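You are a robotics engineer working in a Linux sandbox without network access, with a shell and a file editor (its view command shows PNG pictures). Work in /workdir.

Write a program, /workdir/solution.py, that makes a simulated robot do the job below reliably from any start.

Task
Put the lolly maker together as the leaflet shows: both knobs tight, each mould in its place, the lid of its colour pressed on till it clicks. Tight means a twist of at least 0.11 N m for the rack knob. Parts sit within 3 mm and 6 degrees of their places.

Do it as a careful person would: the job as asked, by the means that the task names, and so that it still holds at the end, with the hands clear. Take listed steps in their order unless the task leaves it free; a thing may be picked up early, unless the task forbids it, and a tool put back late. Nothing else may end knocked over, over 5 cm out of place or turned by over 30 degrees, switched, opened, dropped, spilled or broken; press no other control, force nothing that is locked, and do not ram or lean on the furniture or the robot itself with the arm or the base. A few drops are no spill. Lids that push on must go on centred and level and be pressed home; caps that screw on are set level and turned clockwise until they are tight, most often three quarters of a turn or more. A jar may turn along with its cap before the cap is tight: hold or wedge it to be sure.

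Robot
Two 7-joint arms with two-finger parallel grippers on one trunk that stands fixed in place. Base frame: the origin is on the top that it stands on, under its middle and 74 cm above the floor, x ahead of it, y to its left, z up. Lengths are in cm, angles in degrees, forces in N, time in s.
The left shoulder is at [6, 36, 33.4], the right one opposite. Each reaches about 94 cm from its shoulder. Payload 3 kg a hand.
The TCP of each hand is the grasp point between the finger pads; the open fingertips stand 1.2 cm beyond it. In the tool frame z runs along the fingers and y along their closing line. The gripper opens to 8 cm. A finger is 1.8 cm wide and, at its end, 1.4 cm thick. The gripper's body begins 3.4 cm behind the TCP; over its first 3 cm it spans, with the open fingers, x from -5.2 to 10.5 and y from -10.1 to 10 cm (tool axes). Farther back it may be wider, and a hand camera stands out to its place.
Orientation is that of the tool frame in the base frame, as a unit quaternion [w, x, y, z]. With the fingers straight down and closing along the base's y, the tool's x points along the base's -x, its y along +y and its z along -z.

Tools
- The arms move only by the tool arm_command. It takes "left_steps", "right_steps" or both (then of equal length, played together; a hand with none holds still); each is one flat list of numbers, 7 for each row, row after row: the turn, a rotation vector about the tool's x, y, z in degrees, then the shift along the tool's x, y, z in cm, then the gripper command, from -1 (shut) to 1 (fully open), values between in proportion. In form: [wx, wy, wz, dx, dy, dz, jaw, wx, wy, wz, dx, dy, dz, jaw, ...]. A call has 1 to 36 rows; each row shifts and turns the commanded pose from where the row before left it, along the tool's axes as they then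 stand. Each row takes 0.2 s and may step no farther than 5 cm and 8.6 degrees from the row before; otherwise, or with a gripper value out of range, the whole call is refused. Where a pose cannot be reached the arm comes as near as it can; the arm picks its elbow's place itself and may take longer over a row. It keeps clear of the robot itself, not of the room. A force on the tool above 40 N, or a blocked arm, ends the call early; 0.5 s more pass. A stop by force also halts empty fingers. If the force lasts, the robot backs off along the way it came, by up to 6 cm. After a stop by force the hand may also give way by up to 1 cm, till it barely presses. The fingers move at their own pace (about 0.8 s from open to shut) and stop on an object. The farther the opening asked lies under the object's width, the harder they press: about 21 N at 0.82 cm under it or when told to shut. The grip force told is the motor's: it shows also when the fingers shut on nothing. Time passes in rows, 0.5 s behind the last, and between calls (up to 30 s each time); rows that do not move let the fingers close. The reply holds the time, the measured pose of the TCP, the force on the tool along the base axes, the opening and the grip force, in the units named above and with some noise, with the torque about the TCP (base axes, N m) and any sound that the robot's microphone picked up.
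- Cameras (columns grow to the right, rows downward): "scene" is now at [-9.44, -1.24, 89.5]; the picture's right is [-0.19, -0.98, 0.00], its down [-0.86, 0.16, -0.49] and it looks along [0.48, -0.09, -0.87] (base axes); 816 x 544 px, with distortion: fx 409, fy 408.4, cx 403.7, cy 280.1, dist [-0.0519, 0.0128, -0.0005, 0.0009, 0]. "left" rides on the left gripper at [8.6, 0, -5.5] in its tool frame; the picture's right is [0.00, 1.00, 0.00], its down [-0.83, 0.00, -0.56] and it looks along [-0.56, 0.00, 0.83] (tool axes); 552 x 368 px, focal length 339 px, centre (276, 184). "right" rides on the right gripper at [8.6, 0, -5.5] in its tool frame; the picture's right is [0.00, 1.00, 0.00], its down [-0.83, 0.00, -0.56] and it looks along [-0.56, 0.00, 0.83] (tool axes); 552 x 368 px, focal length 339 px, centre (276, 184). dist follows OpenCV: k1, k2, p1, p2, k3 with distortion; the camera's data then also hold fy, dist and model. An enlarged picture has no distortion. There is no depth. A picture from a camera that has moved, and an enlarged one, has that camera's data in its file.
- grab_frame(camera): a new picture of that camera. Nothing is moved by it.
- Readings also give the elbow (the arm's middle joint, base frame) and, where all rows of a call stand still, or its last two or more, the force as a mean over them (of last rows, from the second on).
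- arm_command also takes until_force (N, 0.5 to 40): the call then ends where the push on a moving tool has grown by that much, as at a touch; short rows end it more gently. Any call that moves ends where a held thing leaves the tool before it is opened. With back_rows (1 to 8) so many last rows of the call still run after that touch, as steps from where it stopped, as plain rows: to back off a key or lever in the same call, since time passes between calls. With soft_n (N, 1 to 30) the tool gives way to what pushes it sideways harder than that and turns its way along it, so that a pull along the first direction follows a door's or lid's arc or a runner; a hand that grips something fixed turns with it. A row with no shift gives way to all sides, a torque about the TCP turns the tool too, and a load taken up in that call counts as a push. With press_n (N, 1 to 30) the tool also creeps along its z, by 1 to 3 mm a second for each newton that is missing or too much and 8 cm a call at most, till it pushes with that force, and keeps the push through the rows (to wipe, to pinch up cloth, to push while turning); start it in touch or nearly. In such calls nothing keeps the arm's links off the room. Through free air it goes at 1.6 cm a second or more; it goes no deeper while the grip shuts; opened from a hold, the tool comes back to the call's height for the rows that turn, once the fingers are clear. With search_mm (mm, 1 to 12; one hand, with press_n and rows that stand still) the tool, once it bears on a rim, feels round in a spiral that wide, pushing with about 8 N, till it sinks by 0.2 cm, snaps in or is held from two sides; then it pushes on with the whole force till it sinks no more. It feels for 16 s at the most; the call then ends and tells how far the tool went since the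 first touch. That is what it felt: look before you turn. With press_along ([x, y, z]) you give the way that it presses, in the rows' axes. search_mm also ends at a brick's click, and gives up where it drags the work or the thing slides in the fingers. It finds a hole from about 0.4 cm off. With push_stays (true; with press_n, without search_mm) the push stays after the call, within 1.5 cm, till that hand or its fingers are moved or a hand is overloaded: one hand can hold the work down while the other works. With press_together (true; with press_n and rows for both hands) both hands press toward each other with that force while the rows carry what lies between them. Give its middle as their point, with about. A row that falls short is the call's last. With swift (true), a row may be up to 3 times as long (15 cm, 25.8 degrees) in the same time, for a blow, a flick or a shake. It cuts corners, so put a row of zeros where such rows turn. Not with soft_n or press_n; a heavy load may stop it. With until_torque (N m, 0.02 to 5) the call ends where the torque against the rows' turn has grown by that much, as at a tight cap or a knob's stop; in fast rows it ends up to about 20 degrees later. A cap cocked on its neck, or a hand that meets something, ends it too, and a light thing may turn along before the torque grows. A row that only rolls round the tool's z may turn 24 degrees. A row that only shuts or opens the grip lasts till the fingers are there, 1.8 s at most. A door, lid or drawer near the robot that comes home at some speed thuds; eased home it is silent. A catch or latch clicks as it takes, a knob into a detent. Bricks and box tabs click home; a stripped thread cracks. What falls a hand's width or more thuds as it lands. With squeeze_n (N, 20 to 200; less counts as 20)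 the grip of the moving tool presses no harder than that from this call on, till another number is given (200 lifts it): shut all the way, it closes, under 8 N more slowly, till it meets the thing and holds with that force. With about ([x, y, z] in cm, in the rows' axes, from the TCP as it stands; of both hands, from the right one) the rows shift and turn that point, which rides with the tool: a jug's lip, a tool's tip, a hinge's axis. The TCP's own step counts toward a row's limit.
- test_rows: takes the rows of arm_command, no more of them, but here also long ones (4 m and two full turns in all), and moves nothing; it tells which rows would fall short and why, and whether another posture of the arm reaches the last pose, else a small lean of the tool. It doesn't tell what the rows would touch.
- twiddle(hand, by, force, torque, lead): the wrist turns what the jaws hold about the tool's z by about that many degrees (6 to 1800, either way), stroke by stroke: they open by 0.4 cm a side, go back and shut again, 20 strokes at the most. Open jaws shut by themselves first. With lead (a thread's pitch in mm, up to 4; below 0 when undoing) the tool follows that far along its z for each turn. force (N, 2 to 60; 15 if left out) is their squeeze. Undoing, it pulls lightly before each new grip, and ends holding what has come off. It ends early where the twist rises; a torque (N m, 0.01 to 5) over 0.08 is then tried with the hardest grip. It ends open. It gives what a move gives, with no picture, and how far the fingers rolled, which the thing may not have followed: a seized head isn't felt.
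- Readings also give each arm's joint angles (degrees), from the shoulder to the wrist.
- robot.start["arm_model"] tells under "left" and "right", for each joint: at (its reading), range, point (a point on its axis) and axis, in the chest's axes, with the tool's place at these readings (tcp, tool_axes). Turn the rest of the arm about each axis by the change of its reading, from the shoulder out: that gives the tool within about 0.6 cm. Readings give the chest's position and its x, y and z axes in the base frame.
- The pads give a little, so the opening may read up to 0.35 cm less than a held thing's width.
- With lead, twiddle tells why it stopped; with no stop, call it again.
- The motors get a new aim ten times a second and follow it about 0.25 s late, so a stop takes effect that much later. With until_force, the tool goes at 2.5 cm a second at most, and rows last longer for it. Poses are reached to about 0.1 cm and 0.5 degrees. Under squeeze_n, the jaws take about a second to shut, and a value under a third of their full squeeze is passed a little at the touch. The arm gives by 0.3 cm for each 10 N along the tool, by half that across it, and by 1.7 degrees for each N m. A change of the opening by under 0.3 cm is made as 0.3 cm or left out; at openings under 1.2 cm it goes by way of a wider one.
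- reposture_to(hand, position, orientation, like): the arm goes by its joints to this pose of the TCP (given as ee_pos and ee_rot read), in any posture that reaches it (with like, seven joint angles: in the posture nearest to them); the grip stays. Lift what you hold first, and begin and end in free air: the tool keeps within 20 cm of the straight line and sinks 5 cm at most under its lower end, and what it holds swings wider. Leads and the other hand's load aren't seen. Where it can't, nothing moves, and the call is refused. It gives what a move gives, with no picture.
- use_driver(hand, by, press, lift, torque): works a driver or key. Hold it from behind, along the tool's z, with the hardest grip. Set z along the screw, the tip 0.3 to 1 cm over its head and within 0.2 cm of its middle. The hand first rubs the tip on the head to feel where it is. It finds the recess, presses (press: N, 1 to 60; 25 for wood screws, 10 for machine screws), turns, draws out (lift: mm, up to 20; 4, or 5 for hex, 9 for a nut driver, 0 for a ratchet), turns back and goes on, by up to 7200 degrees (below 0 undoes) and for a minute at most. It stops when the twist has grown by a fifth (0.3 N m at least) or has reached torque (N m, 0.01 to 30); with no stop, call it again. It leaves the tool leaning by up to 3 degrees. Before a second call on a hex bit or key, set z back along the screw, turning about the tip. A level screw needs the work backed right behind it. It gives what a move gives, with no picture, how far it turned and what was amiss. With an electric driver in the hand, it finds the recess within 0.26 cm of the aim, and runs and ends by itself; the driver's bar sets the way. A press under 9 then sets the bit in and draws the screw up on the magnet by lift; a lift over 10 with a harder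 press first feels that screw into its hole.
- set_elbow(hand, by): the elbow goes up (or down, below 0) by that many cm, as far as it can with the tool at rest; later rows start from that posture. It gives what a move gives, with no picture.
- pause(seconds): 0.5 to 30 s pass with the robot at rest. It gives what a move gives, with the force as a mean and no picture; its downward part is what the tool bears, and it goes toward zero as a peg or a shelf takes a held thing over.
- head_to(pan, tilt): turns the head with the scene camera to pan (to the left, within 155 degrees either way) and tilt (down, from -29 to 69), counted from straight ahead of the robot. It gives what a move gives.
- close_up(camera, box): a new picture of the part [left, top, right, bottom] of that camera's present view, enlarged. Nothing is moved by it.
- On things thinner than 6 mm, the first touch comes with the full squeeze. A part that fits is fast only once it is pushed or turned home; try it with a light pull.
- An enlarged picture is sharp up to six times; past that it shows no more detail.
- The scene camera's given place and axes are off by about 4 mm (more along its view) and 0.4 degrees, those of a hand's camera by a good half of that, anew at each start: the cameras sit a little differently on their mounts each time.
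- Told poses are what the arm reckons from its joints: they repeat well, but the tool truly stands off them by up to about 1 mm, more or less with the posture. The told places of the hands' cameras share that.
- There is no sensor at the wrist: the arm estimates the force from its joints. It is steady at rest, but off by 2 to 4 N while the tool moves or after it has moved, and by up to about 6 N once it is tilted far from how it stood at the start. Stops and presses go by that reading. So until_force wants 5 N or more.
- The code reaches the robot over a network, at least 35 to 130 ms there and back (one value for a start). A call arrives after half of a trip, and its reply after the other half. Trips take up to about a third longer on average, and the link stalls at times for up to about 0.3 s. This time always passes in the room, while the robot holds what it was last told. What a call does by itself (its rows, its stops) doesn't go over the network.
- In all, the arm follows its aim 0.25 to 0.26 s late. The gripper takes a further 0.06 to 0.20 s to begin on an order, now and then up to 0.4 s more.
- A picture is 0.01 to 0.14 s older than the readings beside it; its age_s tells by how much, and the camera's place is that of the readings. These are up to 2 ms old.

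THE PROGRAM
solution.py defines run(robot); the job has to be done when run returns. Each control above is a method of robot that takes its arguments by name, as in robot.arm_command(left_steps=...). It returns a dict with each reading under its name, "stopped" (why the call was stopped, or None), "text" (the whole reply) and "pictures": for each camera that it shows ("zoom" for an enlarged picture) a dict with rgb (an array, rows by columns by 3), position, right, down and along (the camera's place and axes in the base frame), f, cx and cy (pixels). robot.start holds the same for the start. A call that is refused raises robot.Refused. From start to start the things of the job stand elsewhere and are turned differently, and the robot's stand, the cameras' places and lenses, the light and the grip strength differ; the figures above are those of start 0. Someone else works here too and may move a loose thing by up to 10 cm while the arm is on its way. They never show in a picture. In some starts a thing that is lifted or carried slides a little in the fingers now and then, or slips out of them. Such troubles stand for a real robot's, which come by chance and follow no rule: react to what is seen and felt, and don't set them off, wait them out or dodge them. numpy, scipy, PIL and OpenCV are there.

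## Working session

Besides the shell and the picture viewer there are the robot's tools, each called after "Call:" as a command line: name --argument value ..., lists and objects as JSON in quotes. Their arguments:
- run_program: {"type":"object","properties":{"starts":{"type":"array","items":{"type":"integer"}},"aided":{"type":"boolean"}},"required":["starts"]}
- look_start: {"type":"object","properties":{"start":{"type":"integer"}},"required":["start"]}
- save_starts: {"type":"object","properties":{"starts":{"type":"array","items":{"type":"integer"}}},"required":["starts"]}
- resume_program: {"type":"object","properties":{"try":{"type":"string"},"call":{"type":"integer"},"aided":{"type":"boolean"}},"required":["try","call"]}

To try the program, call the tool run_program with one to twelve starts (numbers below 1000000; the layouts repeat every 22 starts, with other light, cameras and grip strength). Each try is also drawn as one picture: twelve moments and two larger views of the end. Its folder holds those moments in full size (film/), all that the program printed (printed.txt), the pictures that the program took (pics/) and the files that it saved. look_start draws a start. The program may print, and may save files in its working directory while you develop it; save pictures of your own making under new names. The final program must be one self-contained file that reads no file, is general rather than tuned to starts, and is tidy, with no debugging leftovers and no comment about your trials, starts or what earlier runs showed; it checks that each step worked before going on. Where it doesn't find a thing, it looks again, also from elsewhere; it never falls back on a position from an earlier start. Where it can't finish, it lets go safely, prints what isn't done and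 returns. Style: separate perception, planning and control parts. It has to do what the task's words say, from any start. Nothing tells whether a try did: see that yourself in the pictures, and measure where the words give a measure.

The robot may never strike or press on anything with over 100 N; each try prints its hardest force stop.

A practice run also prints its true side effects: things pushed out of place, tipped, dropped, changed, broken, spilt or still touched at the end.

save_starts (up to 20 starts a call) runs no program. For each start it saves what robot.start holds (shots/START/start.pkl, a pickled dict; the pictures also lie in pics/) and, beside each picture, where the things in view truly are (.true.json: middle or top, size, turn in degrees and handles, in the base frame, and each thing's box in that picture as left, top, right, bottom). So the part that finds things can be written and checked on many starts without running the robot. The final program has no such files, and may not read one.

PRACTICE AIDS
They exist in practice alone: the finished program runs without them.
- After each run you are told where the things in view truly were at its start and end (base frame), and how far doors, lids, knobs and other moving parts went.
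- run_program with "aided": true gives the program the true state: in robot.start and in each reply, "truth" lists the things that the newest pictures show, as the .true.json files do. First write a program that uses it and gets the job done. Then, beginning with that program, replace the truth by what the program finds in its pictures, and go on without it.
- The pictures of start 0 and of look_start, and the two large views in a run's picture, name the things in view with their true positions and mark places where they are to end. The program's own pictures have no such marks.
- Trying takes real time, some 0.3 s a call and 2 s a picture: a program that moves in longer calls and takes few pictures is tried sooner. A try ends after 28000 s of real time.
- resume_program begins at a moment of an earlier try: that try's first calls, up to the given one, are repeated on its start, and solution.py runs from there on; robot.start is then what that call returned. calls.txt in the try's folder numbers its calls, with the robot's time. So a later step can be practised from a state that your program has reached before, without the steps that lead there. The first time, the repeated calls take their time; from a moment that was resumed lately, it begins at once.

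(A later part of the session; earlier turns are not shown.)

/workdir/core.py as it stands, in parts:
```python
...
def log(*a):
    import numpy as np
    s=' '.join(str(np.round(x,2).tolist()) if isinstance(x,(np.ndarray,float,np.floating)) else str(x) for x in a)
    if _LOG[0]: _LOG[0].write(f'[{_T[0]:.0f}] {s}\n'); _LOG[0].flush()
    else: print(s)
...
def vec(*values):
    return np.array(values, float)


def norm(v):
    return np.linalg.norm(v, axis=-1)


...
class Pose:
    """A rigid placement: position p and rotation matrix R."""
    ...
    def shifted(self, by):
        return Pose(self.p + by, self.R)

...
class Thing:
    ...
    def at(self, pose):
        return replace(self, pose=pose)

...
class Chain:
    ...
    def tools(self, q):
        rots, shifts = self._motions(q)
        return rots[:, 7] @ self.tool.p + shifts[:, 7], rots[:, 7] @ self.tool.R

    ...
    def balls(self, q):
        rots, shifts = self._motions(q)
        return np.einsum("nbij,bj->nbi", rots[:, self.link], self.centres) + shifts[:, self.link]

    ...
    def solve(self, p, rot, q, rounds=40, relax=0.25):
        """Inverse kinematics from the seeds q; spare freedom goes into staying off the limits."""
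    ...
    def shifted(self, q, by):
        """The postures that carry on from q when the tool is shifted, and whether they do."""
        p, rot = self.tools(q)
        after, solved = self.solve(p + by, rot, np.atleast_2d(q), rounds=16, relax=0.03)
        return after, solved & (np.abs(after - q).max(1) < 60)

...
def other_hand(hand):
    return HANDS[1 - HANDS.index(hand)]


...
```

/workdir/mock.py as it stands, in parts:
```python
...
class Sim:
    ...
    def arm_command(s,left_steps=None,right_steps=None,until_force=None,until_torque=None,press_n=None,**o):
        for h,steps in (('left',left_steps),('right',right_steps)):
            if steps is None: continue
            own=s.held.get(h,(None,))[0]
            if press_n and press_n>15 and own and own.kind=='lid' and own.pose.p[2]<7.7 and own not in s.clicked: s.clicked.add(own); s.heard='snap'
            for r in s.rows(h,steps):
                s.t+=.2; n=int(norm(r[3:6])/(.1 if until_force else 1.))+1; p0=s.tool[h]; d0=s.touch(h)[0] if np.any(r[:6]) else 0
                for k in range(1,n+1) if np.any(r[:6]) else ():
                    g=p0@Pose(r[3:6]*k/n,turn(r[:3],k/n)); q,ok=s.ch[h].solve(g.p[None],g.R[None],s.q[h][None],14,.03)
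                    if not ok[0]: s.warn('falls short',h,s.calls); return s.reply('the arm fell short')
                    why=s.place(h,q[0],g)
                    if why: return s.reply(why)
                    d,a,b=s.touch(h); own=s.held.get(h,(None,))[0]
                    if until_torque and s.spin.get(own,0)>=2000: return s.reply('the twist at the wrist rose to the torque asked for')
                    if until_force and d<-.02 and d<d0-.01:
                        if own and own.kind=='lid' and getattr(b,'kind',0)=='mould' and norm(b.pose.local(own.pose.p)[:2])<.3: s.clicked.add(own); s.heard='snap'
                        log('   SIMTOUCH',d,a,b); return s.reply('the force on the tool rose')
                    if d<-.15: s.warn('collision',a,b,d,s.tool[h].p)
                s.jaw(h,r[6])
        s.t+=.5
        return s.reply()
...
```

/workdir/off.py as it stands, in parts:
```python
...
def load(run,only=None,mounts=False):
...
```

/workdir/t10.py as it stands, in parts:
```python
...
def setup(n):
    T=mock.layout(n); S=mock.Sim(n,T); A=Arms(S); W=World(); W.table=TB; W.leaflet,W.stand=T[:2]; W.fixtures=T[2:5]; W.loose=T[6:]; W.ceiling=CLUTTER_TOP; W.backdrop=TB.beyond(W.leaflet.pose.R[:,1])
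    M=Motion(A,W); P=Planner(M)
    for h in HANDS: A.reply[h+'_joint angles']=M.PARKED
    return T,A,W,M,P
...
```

Call:
run_program --starts '[97,88,47,99]'

```text
start 97: the program ran to its end; ended at 1591 s after 955 calls; force stops 0; side effects: none; picture: runs/028_start97/film.png
truly, at the start (base frame, cm): lolly stand middle [42.8, 5.0, 3.0], turned 63.0 degrees; mould rack middle [18.1, -16.7, 2.2], turned 56.0 degrees; red lolly mould middle [25.3, -23.1, 4.1], turned 56.0 degrees; yellow lolly mould middle [43.6, -17.4, 3.3], turned 85.0 degrees; green lolly mould middle [41.7, -31.3, 3.3], turned 177.0 degrees; green lolly mould middle [53.9, -14.5, 3.3], turned -129.0 degrees; red lolly mould middle [24.5, -37.2, 4.1], turned 150.0 degrees; yellow lolly mould middle [64.0, 0.5, 3.3], turned 173.0 degrees; rack knob middle [84.7, 13.7, 0.8], turned -160.0 degrees; rack knob middle [86.3, 20.3, 1.6], turned 70.0 degrees; red lolly lid middle [76.0, 21.3, 3.1], turned 32.0 degrees; yellow lolly lid middle [73.5, 10.4, 3.1], turned 24.0 degrees; green lolly lid middle [71.4, 33.2, 5.5], turned 45.0 degrees; green lolly lid middle [77.1, 40.4, 2.3], turned 61.0 degrees; red lolly lid middle [66.1, 27.9, 5.5], turned 45.0 degrees; yellow lolly lid middle [76.7, 27.9, 5.5], turned 45.0 degrees
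truly, at the end (base frame, cm): lolly stand middle [42.7, 5.0, 3.0], turned 62.0 degrees; mould rack middle [42.8, 4.9, 4.4], turned 62.0 degrees; red lolly mould middle [25.3, -23.1, 4.1], turned 56.0 degrees; yellow lolly mould middle [43.6, -17.4, 3.3], turned 85.0 degrees; green lolly mould middle [41.7, -31.3, 3.3], turned 177.0 degrees; green lolly mould middle [53.9, -14.5, 3.3], turned -129.0 degrees; red lolly mould middle [24.5, -37.2, 4.1], turned 150.0 degrees; yellow lolly mould middle [64.0, 0.5, 3.3], turned 173.0 degrees; rack knob middle [37.8, -4.6, 5.6], turned 52.0 degrees; rack knob middle [47.7, 14.5, 5.5], turned 155.0 degrees; red lolly lid middle [76.0, 21.3, 3.1], turned 32.0 degrees; yellow lolly lid middle [73.5, 10.4, 3.1], turned 24.0 degrees; green lolly lid middle [71.4, 33.2, 5.5], turned 45.0 degrees; green lolly lid middle [77.1, 40.4, 2.3], turned 61.0 degrees; red lolly lid middle [66.1, 27.9, 5.5], turned 45.0 degrees; yellow lolly lid middle [56.9, 39.9, 4.1], turned 80.0 degrees
Trouble with the right knob: the left hand has missed the knob.
The lolly maker is put together.

start 88: the program ran to its end; ended at 1298 s after 723 calls; force stops 0; side effects: none; picture: runs/028_start88/film.png
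truly, at the start (base frame, cm): lolly stand middle [46.5, 0.4, 3.0], turned 40.0 degrees; mould rack middle [22.3, -17.3, 2.2], turned 45.0 degrees; red lolly mould middle [28.1, -24.9, 4.1], turned 45.0 degrees; yellow lolly mould middle [47.3, -14.2, 3.3], turned 116.0 degrees; green lolly mould middle [31.0, -35.1, 4.1], turned 155.0 degrees; green lolly mould middle [18.2, -7.6, 3.3], turned -63.0 degrees; red lolly mould middle [29.1, -42.7, 1.5], turned 43.0 degrees; yellow lolly mould middle [55.4, -11.6, 3.3], turned 75.0 degrees; rack knob middle [78.0, 12.1, 1.6], turned 1.0 degrees; rack knob middle [80.3, 17.8, 1.6], turned 35.0 degrees; red lolly lid middle [70.6, 22.3, 5.5], turned 47.0 degrees; yellow lolly lid middle [71.3, 1.1, 2.3], turned 147.0 degrees; green lolly lid middle [70.2, 32.9, 5.5], turned 47.0 degrees; green lolly lid middle [77.0, 33.0, 3.1], turned -106.0 degrees; red lolly lid middle [65.1, 27.3, 5.5], turned 47.0 degrees; yellow lolly lid middle [75.7, 27.8, 5.5], turned 47.0 degrees
truly, at the end (base frame, cm): lolly stand middle [46.4, 0.1, 3.0], turned 38.0 degrees; mould rack middle [46.3, 0.1, 4.4], turned 39.0 degrees; red lolly mould middle [28.1, -24.9, 4.1], turned 45.0 degrees; yellow lolly mould middle [47.3, -14.2, 3.3], turned 116.0 degrees; green lolly mould middle [31.0, -35.1, 4.1], turned 155.0 degrees; green lolly mould middle [18.2, -7.6, 3.3], turned -63.0 degrees; red lolly mould middle [29.1, -42.7, 1.5], turned 43.0 degrees; yellow lolly mould middle [55.4, -11.6, 3.3], turned 75.0 degrees; rack knob middle [37.9, -6.6, 5.5], turned 154.0 degrees; rack knob middle [54.8, 6.8, 5.5], turned 141.0 degrees; red lolly lid middle [70.6, 22.3, 5.5], turned 47.0 degrees; yellow lolly lid middle [71.3, 1.1, 2.3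], turned 147.0 degrees; green lolly lid middle [70.2, 32.9, 5.5], turned 47.0 degrees; green lolly lid middle [77.0, 33.0, 3.1], turned -106.0 degrees; red lolly lid middle [65.1, 27.3, 5.5], turned 47.0 degrees; yellow lolly lid middle [75.7, 27.8, 5.5], turned 47.0 degrees
The lolly maker is put together.

start 47: the program ran to its end; ended at 1417 s after 900 calls; force stops 0; side effects: none; picture: runs/028_start47/film.png
truly, at the start (base frame, cm): lolly stand middle [45.2, 4.8, 3.0], turned 57.0 degrees; mould rack middle [21.1, -19.1, 2.2], turned 44.0 degrees; red lolly mould middle [26.8, -26.7, 4.1], turned 44.0 degrees; yellow lolly mould middle [60.6, 2.4, 3.3], turned 13.0 degrees; green lolly mould middle [10.7, -14.1, 3.3], turned 139.0 degrees; green lolly mould middle [22.0, -4.5, 3.3], turned -125.0 degrees; red lolly mould middle [22.3, -36.5, 4.1], turned -171.0 degrees; yellow lolly mould middle [50.6, -15.2, 3.3], turned -46.0 degrees; rack knob middle [87.0, 24.4, 1.6], turned 104.0 degrees; rack knob middle [72.6, 6.1, 1.6], turned -116.0 degrees; red lolly lid middle [71.6, 16.5, 3.1], turned -130.0 degrees; yellow lolly lid middle [66.4, 12.0, 3.1], turned -42.0 degrees; green lolly lid middle [71.8, 32.4, 5.5], turned 42.0 degrees; green lolly lid middle [62.9, 39.3, 2.3], turned 92.0 degrees; red lolly lid middle [66.2, 27.4, 5.5], turned 42.0 degrees; yellow lolly lid middle [81.1, 24.0, 3.1], turned -46.0 degrees
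truly, at the end (base frame, cm): lolly stand middle [45.9, 6.3, 3.0], turned 54.0 degrees; mould rack middle [45.9, 6.2, 4.4], turned 54.0 degrees; red lolly mould middle [26.8, -26.7, 4.1], turned 44.0 degrees; yellow lolly mould middle [60.6, 2.4, 3.3], turned 13.0 degrees; green lolly mould middle [10.7, -14.1, 3.3], turned 139.0 degrees; green lolly mould middle [22.0, -4.5, 3.3], turned -125.0 degrees; red lolly mould middle [22.3, -36.5, 4.1], turned -171.0 degrees; yellow lolly mould middle [50.6, -15.2, 3.3], turned -46.0 degrees; rack knob middle [52.2, 15.0, 5.5], turned 160.0 degrees; rack knob middle [39.5, -2.5, 5.6], turned 173.0 degrees; red lolly lid middle [71.6, 16.5, 3.1], turned -130.0 degrees; yellow lolly lid middle [66.4, 12.0, 3.1], turned -42.0 degrees; green lolly lid middle [71.8, 32.4, 5.5], turned 42.0 degrees; green lolly lid middle [62.9, 39.3, 2.3], turned 92.0 degrees; red lolly lid middle [66.2, 27.4, 5.5], turned 42.0 degrees; yellow lolly lid middle [81.1, 24.0, 3.1], turned -46.0 degrees
Trouble with the right knob: the stand is not where it was.
The lolly maker is put together.

start 99: the program ran to its end; ended at 1261 s after 645 calls; force stops 0; side effects: none; picture: runs/028_start99/film.png
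truly, at the start (base frame, cm): lolly stand middle [43.8, 8.2, 3.0], turned 23.0 degrees; mould rack middle [22.3, -17.3, 2.2], turned 45.0 degrees; red lolly mould middle [29.0, -27.9, 4.1], turned -64.0 degrees; yellow lolly mould middle [24.5, -0.8, 3.3], turned 132.0 degrees; green lolly mould middle [18.5, -38.7, 1.5], turned 146.0 degrees; green lolly mould middle [44.3, -15.1, 3.3], turned -140.0 degrees; red lolly mould middle [28.4, -35.8, 4.1], turned -61.0 degrees; yellow lolly mould middle [55.1, -6.4, 3.3], turned -157.0 degrees; rack knob middle [81.3, 10.7, 0.8], turned -131.0 degrees; rack knob middle [69.0, -0.7, 0.8], turned 23.0 degrees; red lolly lid middle [71.4, 22.6, 5.5], turned 45.0 degrees; yellow lolly lid middle [70.3, 13.6, 3.1], turned 114.0 degrees; green lolly lid middle [71.4, 33.2, 5.5], turned 45.0 degrees; green lolly lid middle [78.8, 21.8, 3.1], turned 126.0 degrees; red lolly lid middle [66.1, 27.9, 5.5], turned 45.0 degrees; yellow lolly lid middle [76.7, 27.9, 5.5], turned 45.0 degrees
truly, at the end (base frame, cm): lolly stand middle [43.6, 8.3, 3.0], turned 24.0 degrees; mould rack middle [43.6, 8.3, 4.4], turned -156.0 degrees; red lolly mould middle [29.0, -27.9, 4.1], turned -64.0 degrees; yellow lolly mould middle [24.5, -0.8, 3.3], turned 132.0 degrees; green lolly mould middle [18.5, -38.7, 1.5], turned 146.0 degrees; green lolly mould middle [44.3, -15.1, 3.3], turned -140.0 degrees; red lolly mould middle [28.4, -35.8, 4.1], turned -61.0 degrees; yellow lolly mould middle [55.1, -6.4, 3.3], turned -157.0 degrees; rack knob middle [53.4, 12.8, 5.5], turned 114.0 degrees; rack knob middle [33.8, 3.9, 5.5], turned -131.0 degrees; red lolly lid middle [71.4, 22.6, 5.5], turned 45.0 degrees; yellow lolly lid middle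 [70.3, 13.6, 3.1], turned 114.0 degrees; green lolly lid middle [71.4, 33.2, 5.5], turned 45.0 degrees; green lolly lid middle [78.8, 21.8, 3.1], turned 126.0 degrees; red lolly lid middle [66.1, 27.9, 5.5], turned 45.0 degrees; yellow lolly lid middle [76.7, 27.9, 5.5], turned 45.0 degrees
Trouble with the rack: the rack slipped out of the left hand.
The lolly maker is put together.
```

```bash
cd /workdir
f(){ grep "screw \|stroke\|creep\|\] [ABDET]\b\|twiddle\|heard\|height" runs/028_start$1/log.txt | sed 's/, /,/g; s/   */ /g; s/the twist at the wrist rose to the torque asked for/TWIST/; s/Fh \[[^]]*\]//; s/z-tq/tq/' | sed -E 's/([0-9]\.[0-9]{2})[0-9]+/\1/g' | cut -c1-130; }; f 97 | head -75
```

```text
[314] screw right [-36.51,22.31,76.45,145.52,-39.31,35.61,-110.07] [-35.83,15.05,60.25,142.57,-24.96,32.31,-72.33]
[335] stroke 284.46 284.46 tq 0.11 F [0.9,1.1,-1.3]  off [0.0,0.0,0.02] gap 2.58 j7 72.1 tilt 0.26
[346] stroke 284.03 568.49 tq 0.02 F [1.1,1.1,-1.5]  off [0.08,-0.02,-0.08] gap 2.45 j7 93.9 tilt 0.0
[353] stroke 77.93 646.42 tq 0.14 F [0.4,0.0,-0.6]  off [0.02,0.0,-0.04] gap 2.58 j7 -83.0 tilt 0.0
[353] A 646.42
[359] creep 9.99 tq -0.01 F [1.0,0.9,-0.3]  off [0.01,-0.01,-0.01] gap 2.65 j7 -168.9 tilt 0.36
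[361] creep 20.14 tq -0.03 F [0.8,0.4,-1.2]  off [0.01,-0.01,-0.02] gap 2.65 j7 -159.5 tilt 0.32
[363] creep 30.23 tq -0.1 F [0.8,1.0,-1.7]  off [0.01,-0.02,-0.02] gap 2.65 j7 -150.0 tilt 0.16
[365] creep 40.38 tq 0.01 F [0.6,0.9,0.0]  off [-0.01,-0.02,-0.03] gap 2.65 j7 -140.7 tilt 0.11
[368] creep 50.48 tq 0.03 F [-0.1,0.9,0.2]  off [0.0,-0.02,-0.03] gap 2.65 j7 -131.5 tilt 0.16
[370] creep 60.41 tq -0.04 F [0.7,0.9,-0.6]  off [0.0,-0.02,-0.04] gap 2.65 j7 -122.6 tilt 0.16
[372] creep 70.49 tq 0.01 F [0.1,-0.2,1.2]  off [0.0,-0.02,-0.04] gap 2.65 j7 -113.5 tilt 0.16
[374] creep 80.76 tq 0.06 F [1.4,0.8,-0.4]  off [0.0,-0.02,-0.04] gap 2.65 j7 -104.4 tilt 0.16
[376] creep 90.51 tq -0.09 F [0.4,0.9,-0.9]  off [0.0,-0.02,-0.05] gap 2.65 j7 -95.7 tilt 0.16
[378] creep 100.39 tq -0.07 F [0.2,0.1,-0.3]  off [0.0,-0.02,-0.05] gap 2.65 j7 -86.9 tilt 0.16
[380] creep 110.59 tq 0.08 F [0.2,0.0,-0.3]  off [0.0,-0.01,-0.05] gap 2.65 j7 -77.9 tilt 0.16
[382] creep 120.71 tq -0.08 F [-0.2,1.2,-0.1]  off [0.01,-0.02,-0.05] gap 2.65 j7 -68.4 tilt 0.16
[384] creep 130.86 tq -0.08 F [-0.8,0.2,1.9]  off [0.01,-0.02,-0.06] gap 2.65 j7 -59.7 tilt 0.16
[386] creep 140.82 tq 0.04 F [0.8,1.0,-0.5]  off [0.01,-0.02,-0.06] gap 2.65 j7 -51.1 tilt 0.11
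[388] creep 151.08 tq 0.02 F [0.6,1.1,0.1]  off [0.01,-0.02,-0.06] gap 2.65 j7 -42.3 tilt 0.11
[391] creep 161.09 tq 0.21 F [0.0,0.5,1.5]  off [0.02,-0.02,-0.07] gap 2.65 j7 -33.6 tilt 0.11
[393] creep 171.21 tq -0.07 F [0.5,0.5,0.3]  off [0.02,-0.01,-0.07] gap 2.65 j7 -24.9 tilt 0.16
[395] creep 181.02 tq 0.12 F [1.0,0.9,0.3]  off [0.02,-0.01,-0.07] gap 2.65 j7 -16.4 tilt 0.16
[397] creep 190.93 tq 0.05 F [1.1,0.3,0.4]  off [0.02,-0.02,-0.07] gap 2.65 j7 -8.0 tilt 0.16
[399] creep 201.09 tq 0.07 F [1.4,0.3,-0.5]  off [0.02,-0.02,-0.08] gap 2.65 j7 0.8 tilt 0.0
[401] creep 210.91 tq -0.03 F [1.5,1.3,-0.5]  off [0.02,-0.02,-0.08] gap 2.65 j7 9.4 tilt 0.0
[403] creep 221.07 tq -0.04 F [1.4,1.3,-0.8]  off [0.02,-0.02,-0.08] gap 2.65 j7 18.0 tilt 0.0
[405] creep 231.05 tq 0.01 F [0.7,0.4,-0.2]  off [0.02,-0.02,-0.08] gap 2.65 j7 26.6 tilt 0.0
[407] creep 240.95 tq -0.03 F [0.2,0.9,-0.5]  off [0.03,-0.02,-0.09] gap 2.65 j7 35.1 tilt 0.0
[409] creep 251.14 tq -0.12 F [-0.4,0.5,1.3]  off [0.03,-0.02,-0.09] gap 2.65 j7 43.9 tilt 0.0
[412] creep 261.07 tq 0.0 F [-0.2,1.5,-0.9]  off [0.03,-0.03,-0.09] gap 2.65 j7 52.4 tilt 0.0
[414] creep 271.16 tq -0.07 F [0.0,0.4,-0.3]  off [0.03,-0.05,-0.1] gap 2.65 j7 61.1 tilt 0.0
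[416] creep 280.81 tq -0.06 F [0.5,1.6,-1.2]  off [0.04,-0.01,-0.1] gap 2.65 j7 69.4 tilt 0.11
[418] creep 291.01 tq -0.13 F [0.3,0.8,-0.3]  off [0.04,-0.05,-0.06] gap 2.65 j7 79.3 tilt 0.11
[421] creep 301.02 tq -0.17 F [0.4,-0.9,-0.5]  off [0.03,0.02,-0.1] gap 2.65 j7 88.0 tilt 0.11
[428] creep 311.12 tq -0.06 F [1.8,1.3,-0.9]  off [0.01,0.07,-0.01] gap 2.62 j7 -145.3 tilt 0.0
[430] creep 321.24 tq 0.02 F [0.9,0.6,-0.5]  off [0.02,0.06,-0.01] gap 2.62 j7 -136.1 tilt 0.0
[432] creep 331.32 tq 0.11 F [1.0,0.4,0.1]  off [0.02,0.06,-0.01] gap 2.62 j7 -126.9 tilt 0.0
[434] creep 341.46 tq -0.12 F [0.2,0.9,-1.1]  off [0.03,0.05,-0.01] gap 2.62 j7 -117.8 tilt 0.0
[436] creep 351.21 tq -0.08 F [-1.5,1.2,-0.2]  off [0.0,0.05,-0.02] gap 2.62 j7 -108.9 tilt 0.0
[438] creep 361.33 tq 0.0 F [-1.0,1.0,-0.1]  off [0.0,0.04,-0.02] gap 2.62 j7 -99.9 tilt 0.0
[441] creep 371.3 tq -0.01 F [-0.1,0.6,0.1]  off [0.0,0.02,-0.02] gap 2.62 j7 -90.4 tilt 0.0
[443] creep 381.45 tq -0.08 F [0.0,1.0,-0.5]  off [-0.01,0.07,-0.03] gap 2.62 j7 -81.5 tilt 0.0
[445] creep 391.5 tq 0.06 F [0.9,0.5,-0.3]  off [-0.01,0.06,-0.03] gap 2.62 j7 -72.6 tilt 0.0
[447] creep 401.52 tq -0.05 F [0.0,0.8,-0.7]  off [-0.02,0.05,-0.03] gap 2.62 j7 -63.8 tilt 0.0
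[449] creep 411.46 tq 0.12 F [-0.1,0.4,0.2]  off [-0.02,0.04,-0.03] gap 2.62 j7 -55.2 tilt 0.0
[451] creep 421.66 tq 0.19 F [0.9,1.5,-0.3]  off [-0.01,0.05,-0.05] gap 2.62 j7 -46.4 tilt 0.0
[453] creep 431.94 tq 0.0 F [-0.8,-1.9,-1.6]  off [-0.01,0.07,-0.05] gap 2.62 j7 -37.5 tilt 0.0
[455] creep 441.55 tq -0.05 F [-1.0,-0.8,1.3]  off [-0.02,0.06,-0.05] gap 2.62 j7 -29.2 tilt 0.0
[457] creep 451.78 tq 0.02 F [-1.2,-1.7,0.0]  off [-0.01,0.06,-0.06] gap 2.62 j7 -20.3 tilt 0.0
[459] creep 461.59 tq -0.06 F [-0.3,0.9,0.7]  off [-0.02,0.05,-0.06] gap 2.62 j7 -11.9 tilt 0.0
[462] creep 471.87 tq 0.0 F [0.4,0.4,-1.0]  off [-0.03,0.05,-0.06] gap 2.62 j7 -3.1 tilt 0.0
[464] creep 481.79 tq -0.12 F [0.0,-0.8,-0.7]  off [-0.04,0.06,-0.06] gap 2.62 j7 5.4 tilt 0.0
[466] creep 491.8 tq 0.15 F [-0.8,0.2,0.3]  off [-0.05,0.06,-0.07] gap 2.62 j7 14.0 tilt 0.0
[468] creep 501.59 tq 0.0 F [0.7,0.2,0.2]  off [-0.05,0.07,-0.07] gap 2.62 j7 22.5 tilt 0.0
[470] creep 511.67 tq -0.12 F [-1.3,-2.3,-0.4]  off [0.02,0.06,-0.07] gap 2.62 j7 31.1 tilt 0.11
[472] creep 521.93 tq -0.02 F [-0.2,0.4,0.1]  off [-0.02,0.07,-0.07] gap 2.62 j7 39.9 tilt 0.11
[474] creep 531.67 tq -0.07 F [-1.8,-1.1,-1.5]  off [-0.03,0.08,-0.07] gap 2.62 j7 49.5 tilt 0.16
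[476] creep 542.02 tq -0.05 F [-1.1,0.2,-0.4]  off [-0.04,0.06,-0.08] gap 2.62 j7 58.1 tilt 0.11
[478] creep 552.11 tq 0.08 F [-0.6,0.8,-1.3]  off [-0.01,0.07,-0.08] gap 2.62 j7 66.7 tilt 0.11
[480] creep 562.13 tq 0.0 F [0.3,0.7,-0.8]  off [-0.03,0.06,-0.09] gap 2.62 j7 75.3 tilt 0.11
[482] creep 572.3 tq 0.03 F [-0.6,1.3,-1.6]  off [-0.01,0.05,-0.04] gap 2.62 j7 83.9 tilt 0.16
[491] creep 582.31 tq 0.08 F [1.0,1.3,-1.0]  off [-0.02,-0.03,0.0] gap 2.62 j7 -145.7 tilt 0.11
[493] creep 592.01 tq -0.02 F [0.7,1.0,0.3]  off [-0.03,-0.03,0.0] gap 2.62 j7 -136.9 tilt 0.11
[495] creep 602.19 tq -0.07 F [1.6,0.3,-0.1]  off [-0.02,-0.03,0.0] gap 2.62 j7 -127.6 tilt 0.16
[495] B
[508] stroke -199.97 -199.97 tq -0.05 F [-0.2,-0.3,3.5]  off [-0.01,0.0,0.05] gap 2.62 j7 -104.8 tilt 0.23
[515] stroke 284.11 284.11 tq 0.07 F [-0.2,-0.1,0.3]  off [0.02,-0.03,-0.04] gap 2.65 j7 72.4 tilt 0.11
[524] stroke 284.13 568.24 tq -0.04 F [0.0,1.0,0.4]  off [-0.07,0.0,0.05] gap 2.58 j7 94.5 tilt 0.34
[530] stroke 31.85 600.09 tq 0.07 F [1.2,1.4,0.7]  off [-0.04,-0.03,0.02] gap 2.62 j7 -125.0 tilt 0.11
[532] D 23.9 0.12 600.09 tq 0.06 F [1.5,1.0,0.6]  off [-0.04,-0.03,0.02] gap 2.62 j7 -125.1 tilt 0.11
[542] stroke -200.31 -200.31 tq 0.02 F [-1.6,-2.8,3.2]  off [0.07,-0.07,0.09] gap 2.62 j7 -105.3 tilt 0.16
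[552] stroke 284.2 284.2 tq -0.06 F [-0.4,0.3,0.4]  off [-0.03,-0.02,-0.08] gap 2.62 j7 72.5 tilt 0.11
[560] stroke 55.72 339.92 tq 0.02 F [-2.2,-3.1,7.3]  off [-0.06,0.02,0.01] gap 2.52 j7 -105.7 tilt 0.26
[561] D 12 0.15 339.92 tq 0.0 F [-0.2,0.4,-0.2]  off [-0.05,0.02,0.01] gap 2.52 j7 -105.8 tilt 0.26
```

```bash
cd /workdir && cat > _t.py <<'E'
import re
for s in (97,88,47,99):
    out=[]; cr=[]
    for l in open(f'runs/028_start{s}/log.txt'):
        t=l.split(); k=t[1]
        if k!='creep' and cr and k not in('gripped',): out.append('creep['+' '.join(f'{sum(cr[i:i+5])/len(cr[i:i+5]):.2f}' for i in range(0,len(cr),5))+f']n{len(cr)}'); cr=[]
        if k=='screw': out.append('\n '+t[2])
        if k=='stroke':
            F=eval(re.search(r' F (\[.*?\])',l)[1]); out.append(f'{float(t[2]):.0f}'+(f'(F{max(map(abs,F)):.0f})' if max(map(abs,F))>6 else ''))
        if k=='creep': cr.append(float(t[4]))
        if k in 'ABDE': out.append(k+'|')
        if k=='twiddle': out.append('T'+re.search(r"rolled': ([-\d]+)",l)[1]+('' if 'twist' in l else 'FORCE' if 'force' in l else '-'))
        if 'heard' in l: out.append(re.search(r"heard': '[^']*",l)[0])
        if k=='height': out.append('h'+t[2][:5])
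    print(s,*out)
E
python _t.py
```

```text
97 
 right 284 284 78 A| creep[-0.02 -0.03 -0.00 0.08 -0.04 -0.09 -0.03 -0.02 0.06 -0.01 -0.04 0.00]n60 B| -200 284 284 32 D| -200 284 56(F7) D| -200 284 36 D| -200 116 D| -200 T556 -200 T204 -200 T204 -200 T204 h-0.01 
 left 284 284 284 284 284 284 59 A| creep[-0.03 -0.03 -0.02 -0.05 -0.04 -0.08 -0.07 -0.04 0.04 0.12]n49 B| -200 148 D| -200 199 D| -200 203 D| -200 200 D| -200 T220 -200 T146 -200 T191 -200 T184 creep[0.12 0.09 0.08 0.11 0.10 0.09 0.07 0.07 0.08 0.06 0.09 0.04]n60 E| h-0.05
88 
 right 46 A| creep[-0.01 -0.08 -0.10 -0.06 -0.08 -0.01 -0.09 -0.08 -0.01 -0.07 -0.08 -0.13]n60 B| -200 25(F7) D| -200 147 D| -200 284 284 32 D| -200 284 284 32 D| -200 T600- -200 T600- -200 T338 -200 T167 h0.04 
 left 25 A| creep[-0.06]n4 B| -201 81 D| -200 26 D| -200 37 D| -200 150 D| -200 T600- -200 T600- -200 T600- -200 T600- creep[0.00 -0.08 -0.07 -0.04 -0.01 -0.00 -0.04 -0.09 0.10 0.36 0.24 0.23]n60 E| h0.08
47 
 right 30 A| creep[0.05 0.04 0.02 0.02 0.00 -0.09 0.00 0.00 -0.09 -0.03 -0.02 0.11]n60 B| -200 284 284 32 D| -201 284 284 32 D| -200 10 D| -200 35 D| -200 T600- -200 T600- -200 T500 -200 T204 h-0.09 
 left 285 284 284 136 A| creep[-0.07 -0.12 -0.02 0.03 -0.02 0.03 0.03 -0.07 0.00 -0.03 -0.03 0.01]n60 B| -200 284 278 D| -200 284 16 D| -200 284 19 D| -200 159 D| -200 T290 -200 T174 -200 T213 -200 T223 creep[0.04 0.14 0.13 0.13 0.06 0.04 0.04 0.04 0.04 0.10 0.13 0.14]n60 E| h0.01
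99 
 right 284 284 227 A| creep[0.35]n1 B| -200 44 D| -200 90 D| -200 284 284 31 D| -200 251 D| -200 T600- -200 T600- -200 T563 -200 T171 h0.03 
 left 284 284 8 A| creep[0.06 -0.36]n6 B| -200 238 D| -200 75 D| -200 284 10 D| -200 178 D| -201 T600- -200 T600- -200 T600- -200 T543 creep[0.16 0.18 0.04 0.02 -0.02 0.00 0.13 0.03 0.08 0.02 0.11 -0.02]n60 E| h0.01
```

```bash
cd /workdir && cat > _t.py <<'E'
from t10 import *
import re
T,A,W,M,P=setup(0); L=A.chains['left'].link; R=A.chains['left'].radii
for run in sorted(glob.glob('runs/024_start*')+glob.glob('runs/027_start*')):
    if not glob.glob(run+'/k/*'): continue
    at(run,0,0); I=pickle.load(open(run+'/idx.pkl','rb')); F=sorted(glob.glob(run+'/k/*.pkl')); hand=None
    for l in open(run+'/log.txt'):
        t=l.split()
        if t[1]=='screw': hand=t[2]; qs=[vec(*eval(x)) for x in re.findall(r'\[[^\]]*,[^\]]*\]',l)]
        if t[1]=='twiddle' and 'STOP' in l:
            tt=float(t[0][1:-1]); n=next(n for n,(a,g,c) in enumerate(I) if a>=tt and g=='seated'); p=pickle.load(open(F[n],'rb'))
            o=other_hand(hand); tools={h:Pose(*e) for h,e in p['world']['tools'].items()}
            C=np.array(p['mask'][1])[20:]; nl=(L<(4 if hand=='left' else 7)).sum(); B={'left':C[:nl],'right':C[nl:]}
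            q={}
            for h,seed in ((hand,qs[0]),(o,qs[1])):
                c=A.chains[h]; S=np.tile(seed,(15,1)); S[:,2]+=np.linspace(-50,50,15); S[:,0]-=np.linspace(-50,50,15); S=np.vstack([S+vec(0,0,0,0,0,0,d) for d in(-150,0,150)]).clip(c.low,c.high)
                Q,ok=c.solve(np.tile(tools[h].p,(len(S),1)),np.tile(tools[h].R,(len(S),1,1)),S,relax=0); e=norm(c.balls(Q)[:,:len(B[h])]-B[h]).max(1)+99*~ok; q[h]=Q[e.argmin()]
            c=A.chains[hand]; qd=c.shifted(q[hand],(6.5-tools[hand].p[2])*Z)[0][0]; Q=np.tile(qd,(12,1)); Q[:,6]=np.arange(-165,180,30)
            d=norm(c.balls(Q)[:,:,None]-A.chains[o].balls(q[o])[0][None,None])-R[:,None]-R; k=np.unravel_index(d.argmin(),d.shape)
            print(run[5:],hand,'FORCE' if 'force' in l else 'ok   ',qd.round(),q[o].round(),'min %.1f'%d.min(),L[k[1]],L[k[2]])
E
python _t.py
```

```text
024_start46 right ok    [ 30.  18.  16. 145. -15.  18.  10.] [-32.  55.  58. 121. -68.  49. -76.] min 4.7 7 7
024_start46 left ok    [  -8.   33.   33.  125.  -33.   32. -159.] [ 32.  23.  14. 141. -19.  17.  31.] min 4.3 7 7
024_start47 right ok    [ 31.  18.  12. 144. -10.  19.  31.] [-37.  50.  58. 129. -69.  43. -52.] min 4.5 7 7
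024_start47 left FORCE [ -16.   28.   38.  134.  -39.   28. -148.] [ 11.  25.  27. 142. -36.  19.  14.] min 4.2 7 7
024_start47 left FORCE [ -18.   29.   40.  135.  -41.   28. -129.] [ 11.  26.  27. 141. -36.  20.  14.] min 4.2 7 7
024_start47 left ok    [-17.  23.  38. 143. -39.  23. -57.] [  8.  25.  29. 143. -39.  18.   4.] min 4.2 7 7
024_start48 right ok    [ 14.  21.  33. 144. -32.  21.  37.] [-36.  53.  59. 127. -70.  46. -72.] min 4.2 7 7
024_start48 left ok    [  -7.   27.   32.  133.  -33.   27. -100.] [ 27.  23.  20. 143. -28.  17.  38.] min 4.2 7 7
024_start51 right ok    [  6.  18.  37. 150. -35.  19.  64.] [-36.  50.  59. 132. -71.  44. -59.] min 4.9 7 7
024_start51 left ok    [  6.  22.  21. 139. -21.  22. -35.] [ 20.  21.  23. 149. -33.  14.  29.] min 4.7 7 7
024_start65 right ok    [ 24.  20.  24. 143. -23.  21.  76.] [-37.  53.  59. 126. -71.  47. -74.] min 4.3 7 7
024_start65 left ok    [ -20.   33.   42.  130.  -44.   32. -140.] [ 31.  23.  17. 141. -22.  17.  33.] min 4.5 7 7
027_start100 right ok    [ 39.  20.   4. 141.  -4.  19.  -6.] [-14.  38.  36. 123. -44.  32. -81.] min 4.7 7 7
027_start100 left ok    [  4.  29.  20. 127. -19.  27. -37.] [ 22.  25.  18. 139. -24.  19.  16.] min 4.5 7 7
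027_start88 right FORCE [ 45.  15.  -2. 149.   2.  16. -23.] [ -7.  40.  36. 119. -43.  34. -81.] min 4.6 7 7
027_start88 right ok    [ 10.  18.  27. 148. -26.  18.  38.] [ 16.  33.  13. 122. -16.  27. -99.] min 2.6 7 5
027_start88 left ok    [  5.  32.  25. 122. -26.  31. -58.] [ 16.  22.  21. 146. -29.  16.  25.] min 4.3 7 7
027_start94 right ok    [ 42.  16.  -2. 147.   1.  17.  94.] [ 16.  29.  11. 130. -13.  23. -85.] min 4.4 7 7
027_start94 left ok    [  8.  26.  19. 130. -19.  26. -28.] [  8.  24.  26. 144. -34.  18.   9.] min 4.4 7 7
027_start96 right ok    [ 22.  19.  20. 144. -19.  20. -24.] [-18.  29.  37. 140. -48.  23. -54.] min 4.4 7 7
027_start96 left ok    [ -1.  19.  23. 144. -23.  20. -34.] [ 11.  25.  28. 142. -37.  20.   8.] min 4.1 7 7
027_start97 right FORCE [ 99.  26. -47. 143.  47.  26. 110.] [-16.  30.  37. 138. -46.  24. -56.] min 4.1 7 7
027_start97 right ok    [  8.  23.  33. 141. -32.  22.   2.] [ 11.  23.  11. 141. -15.  17. -81.] min 4.3 7 7
027_start97 left ok    [  0.  20.  21. 142. -21.  21. -31.] [ 23.  24.  18. 141. -25.  17.   2.] min 4.2 7 7
027_start98 right ok    [ 44.  17.  -1. 145.   2.  18.  91.] [ 13.  32.  13. 125. -17.  25. -95.] min 3.1 7 5
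027_start98 left ok    [  6.  29.  20. 126. -20.  28. -40.] [ 22.  23.  17. 143. -23.  17.  18.] min 4.3 7 7
```

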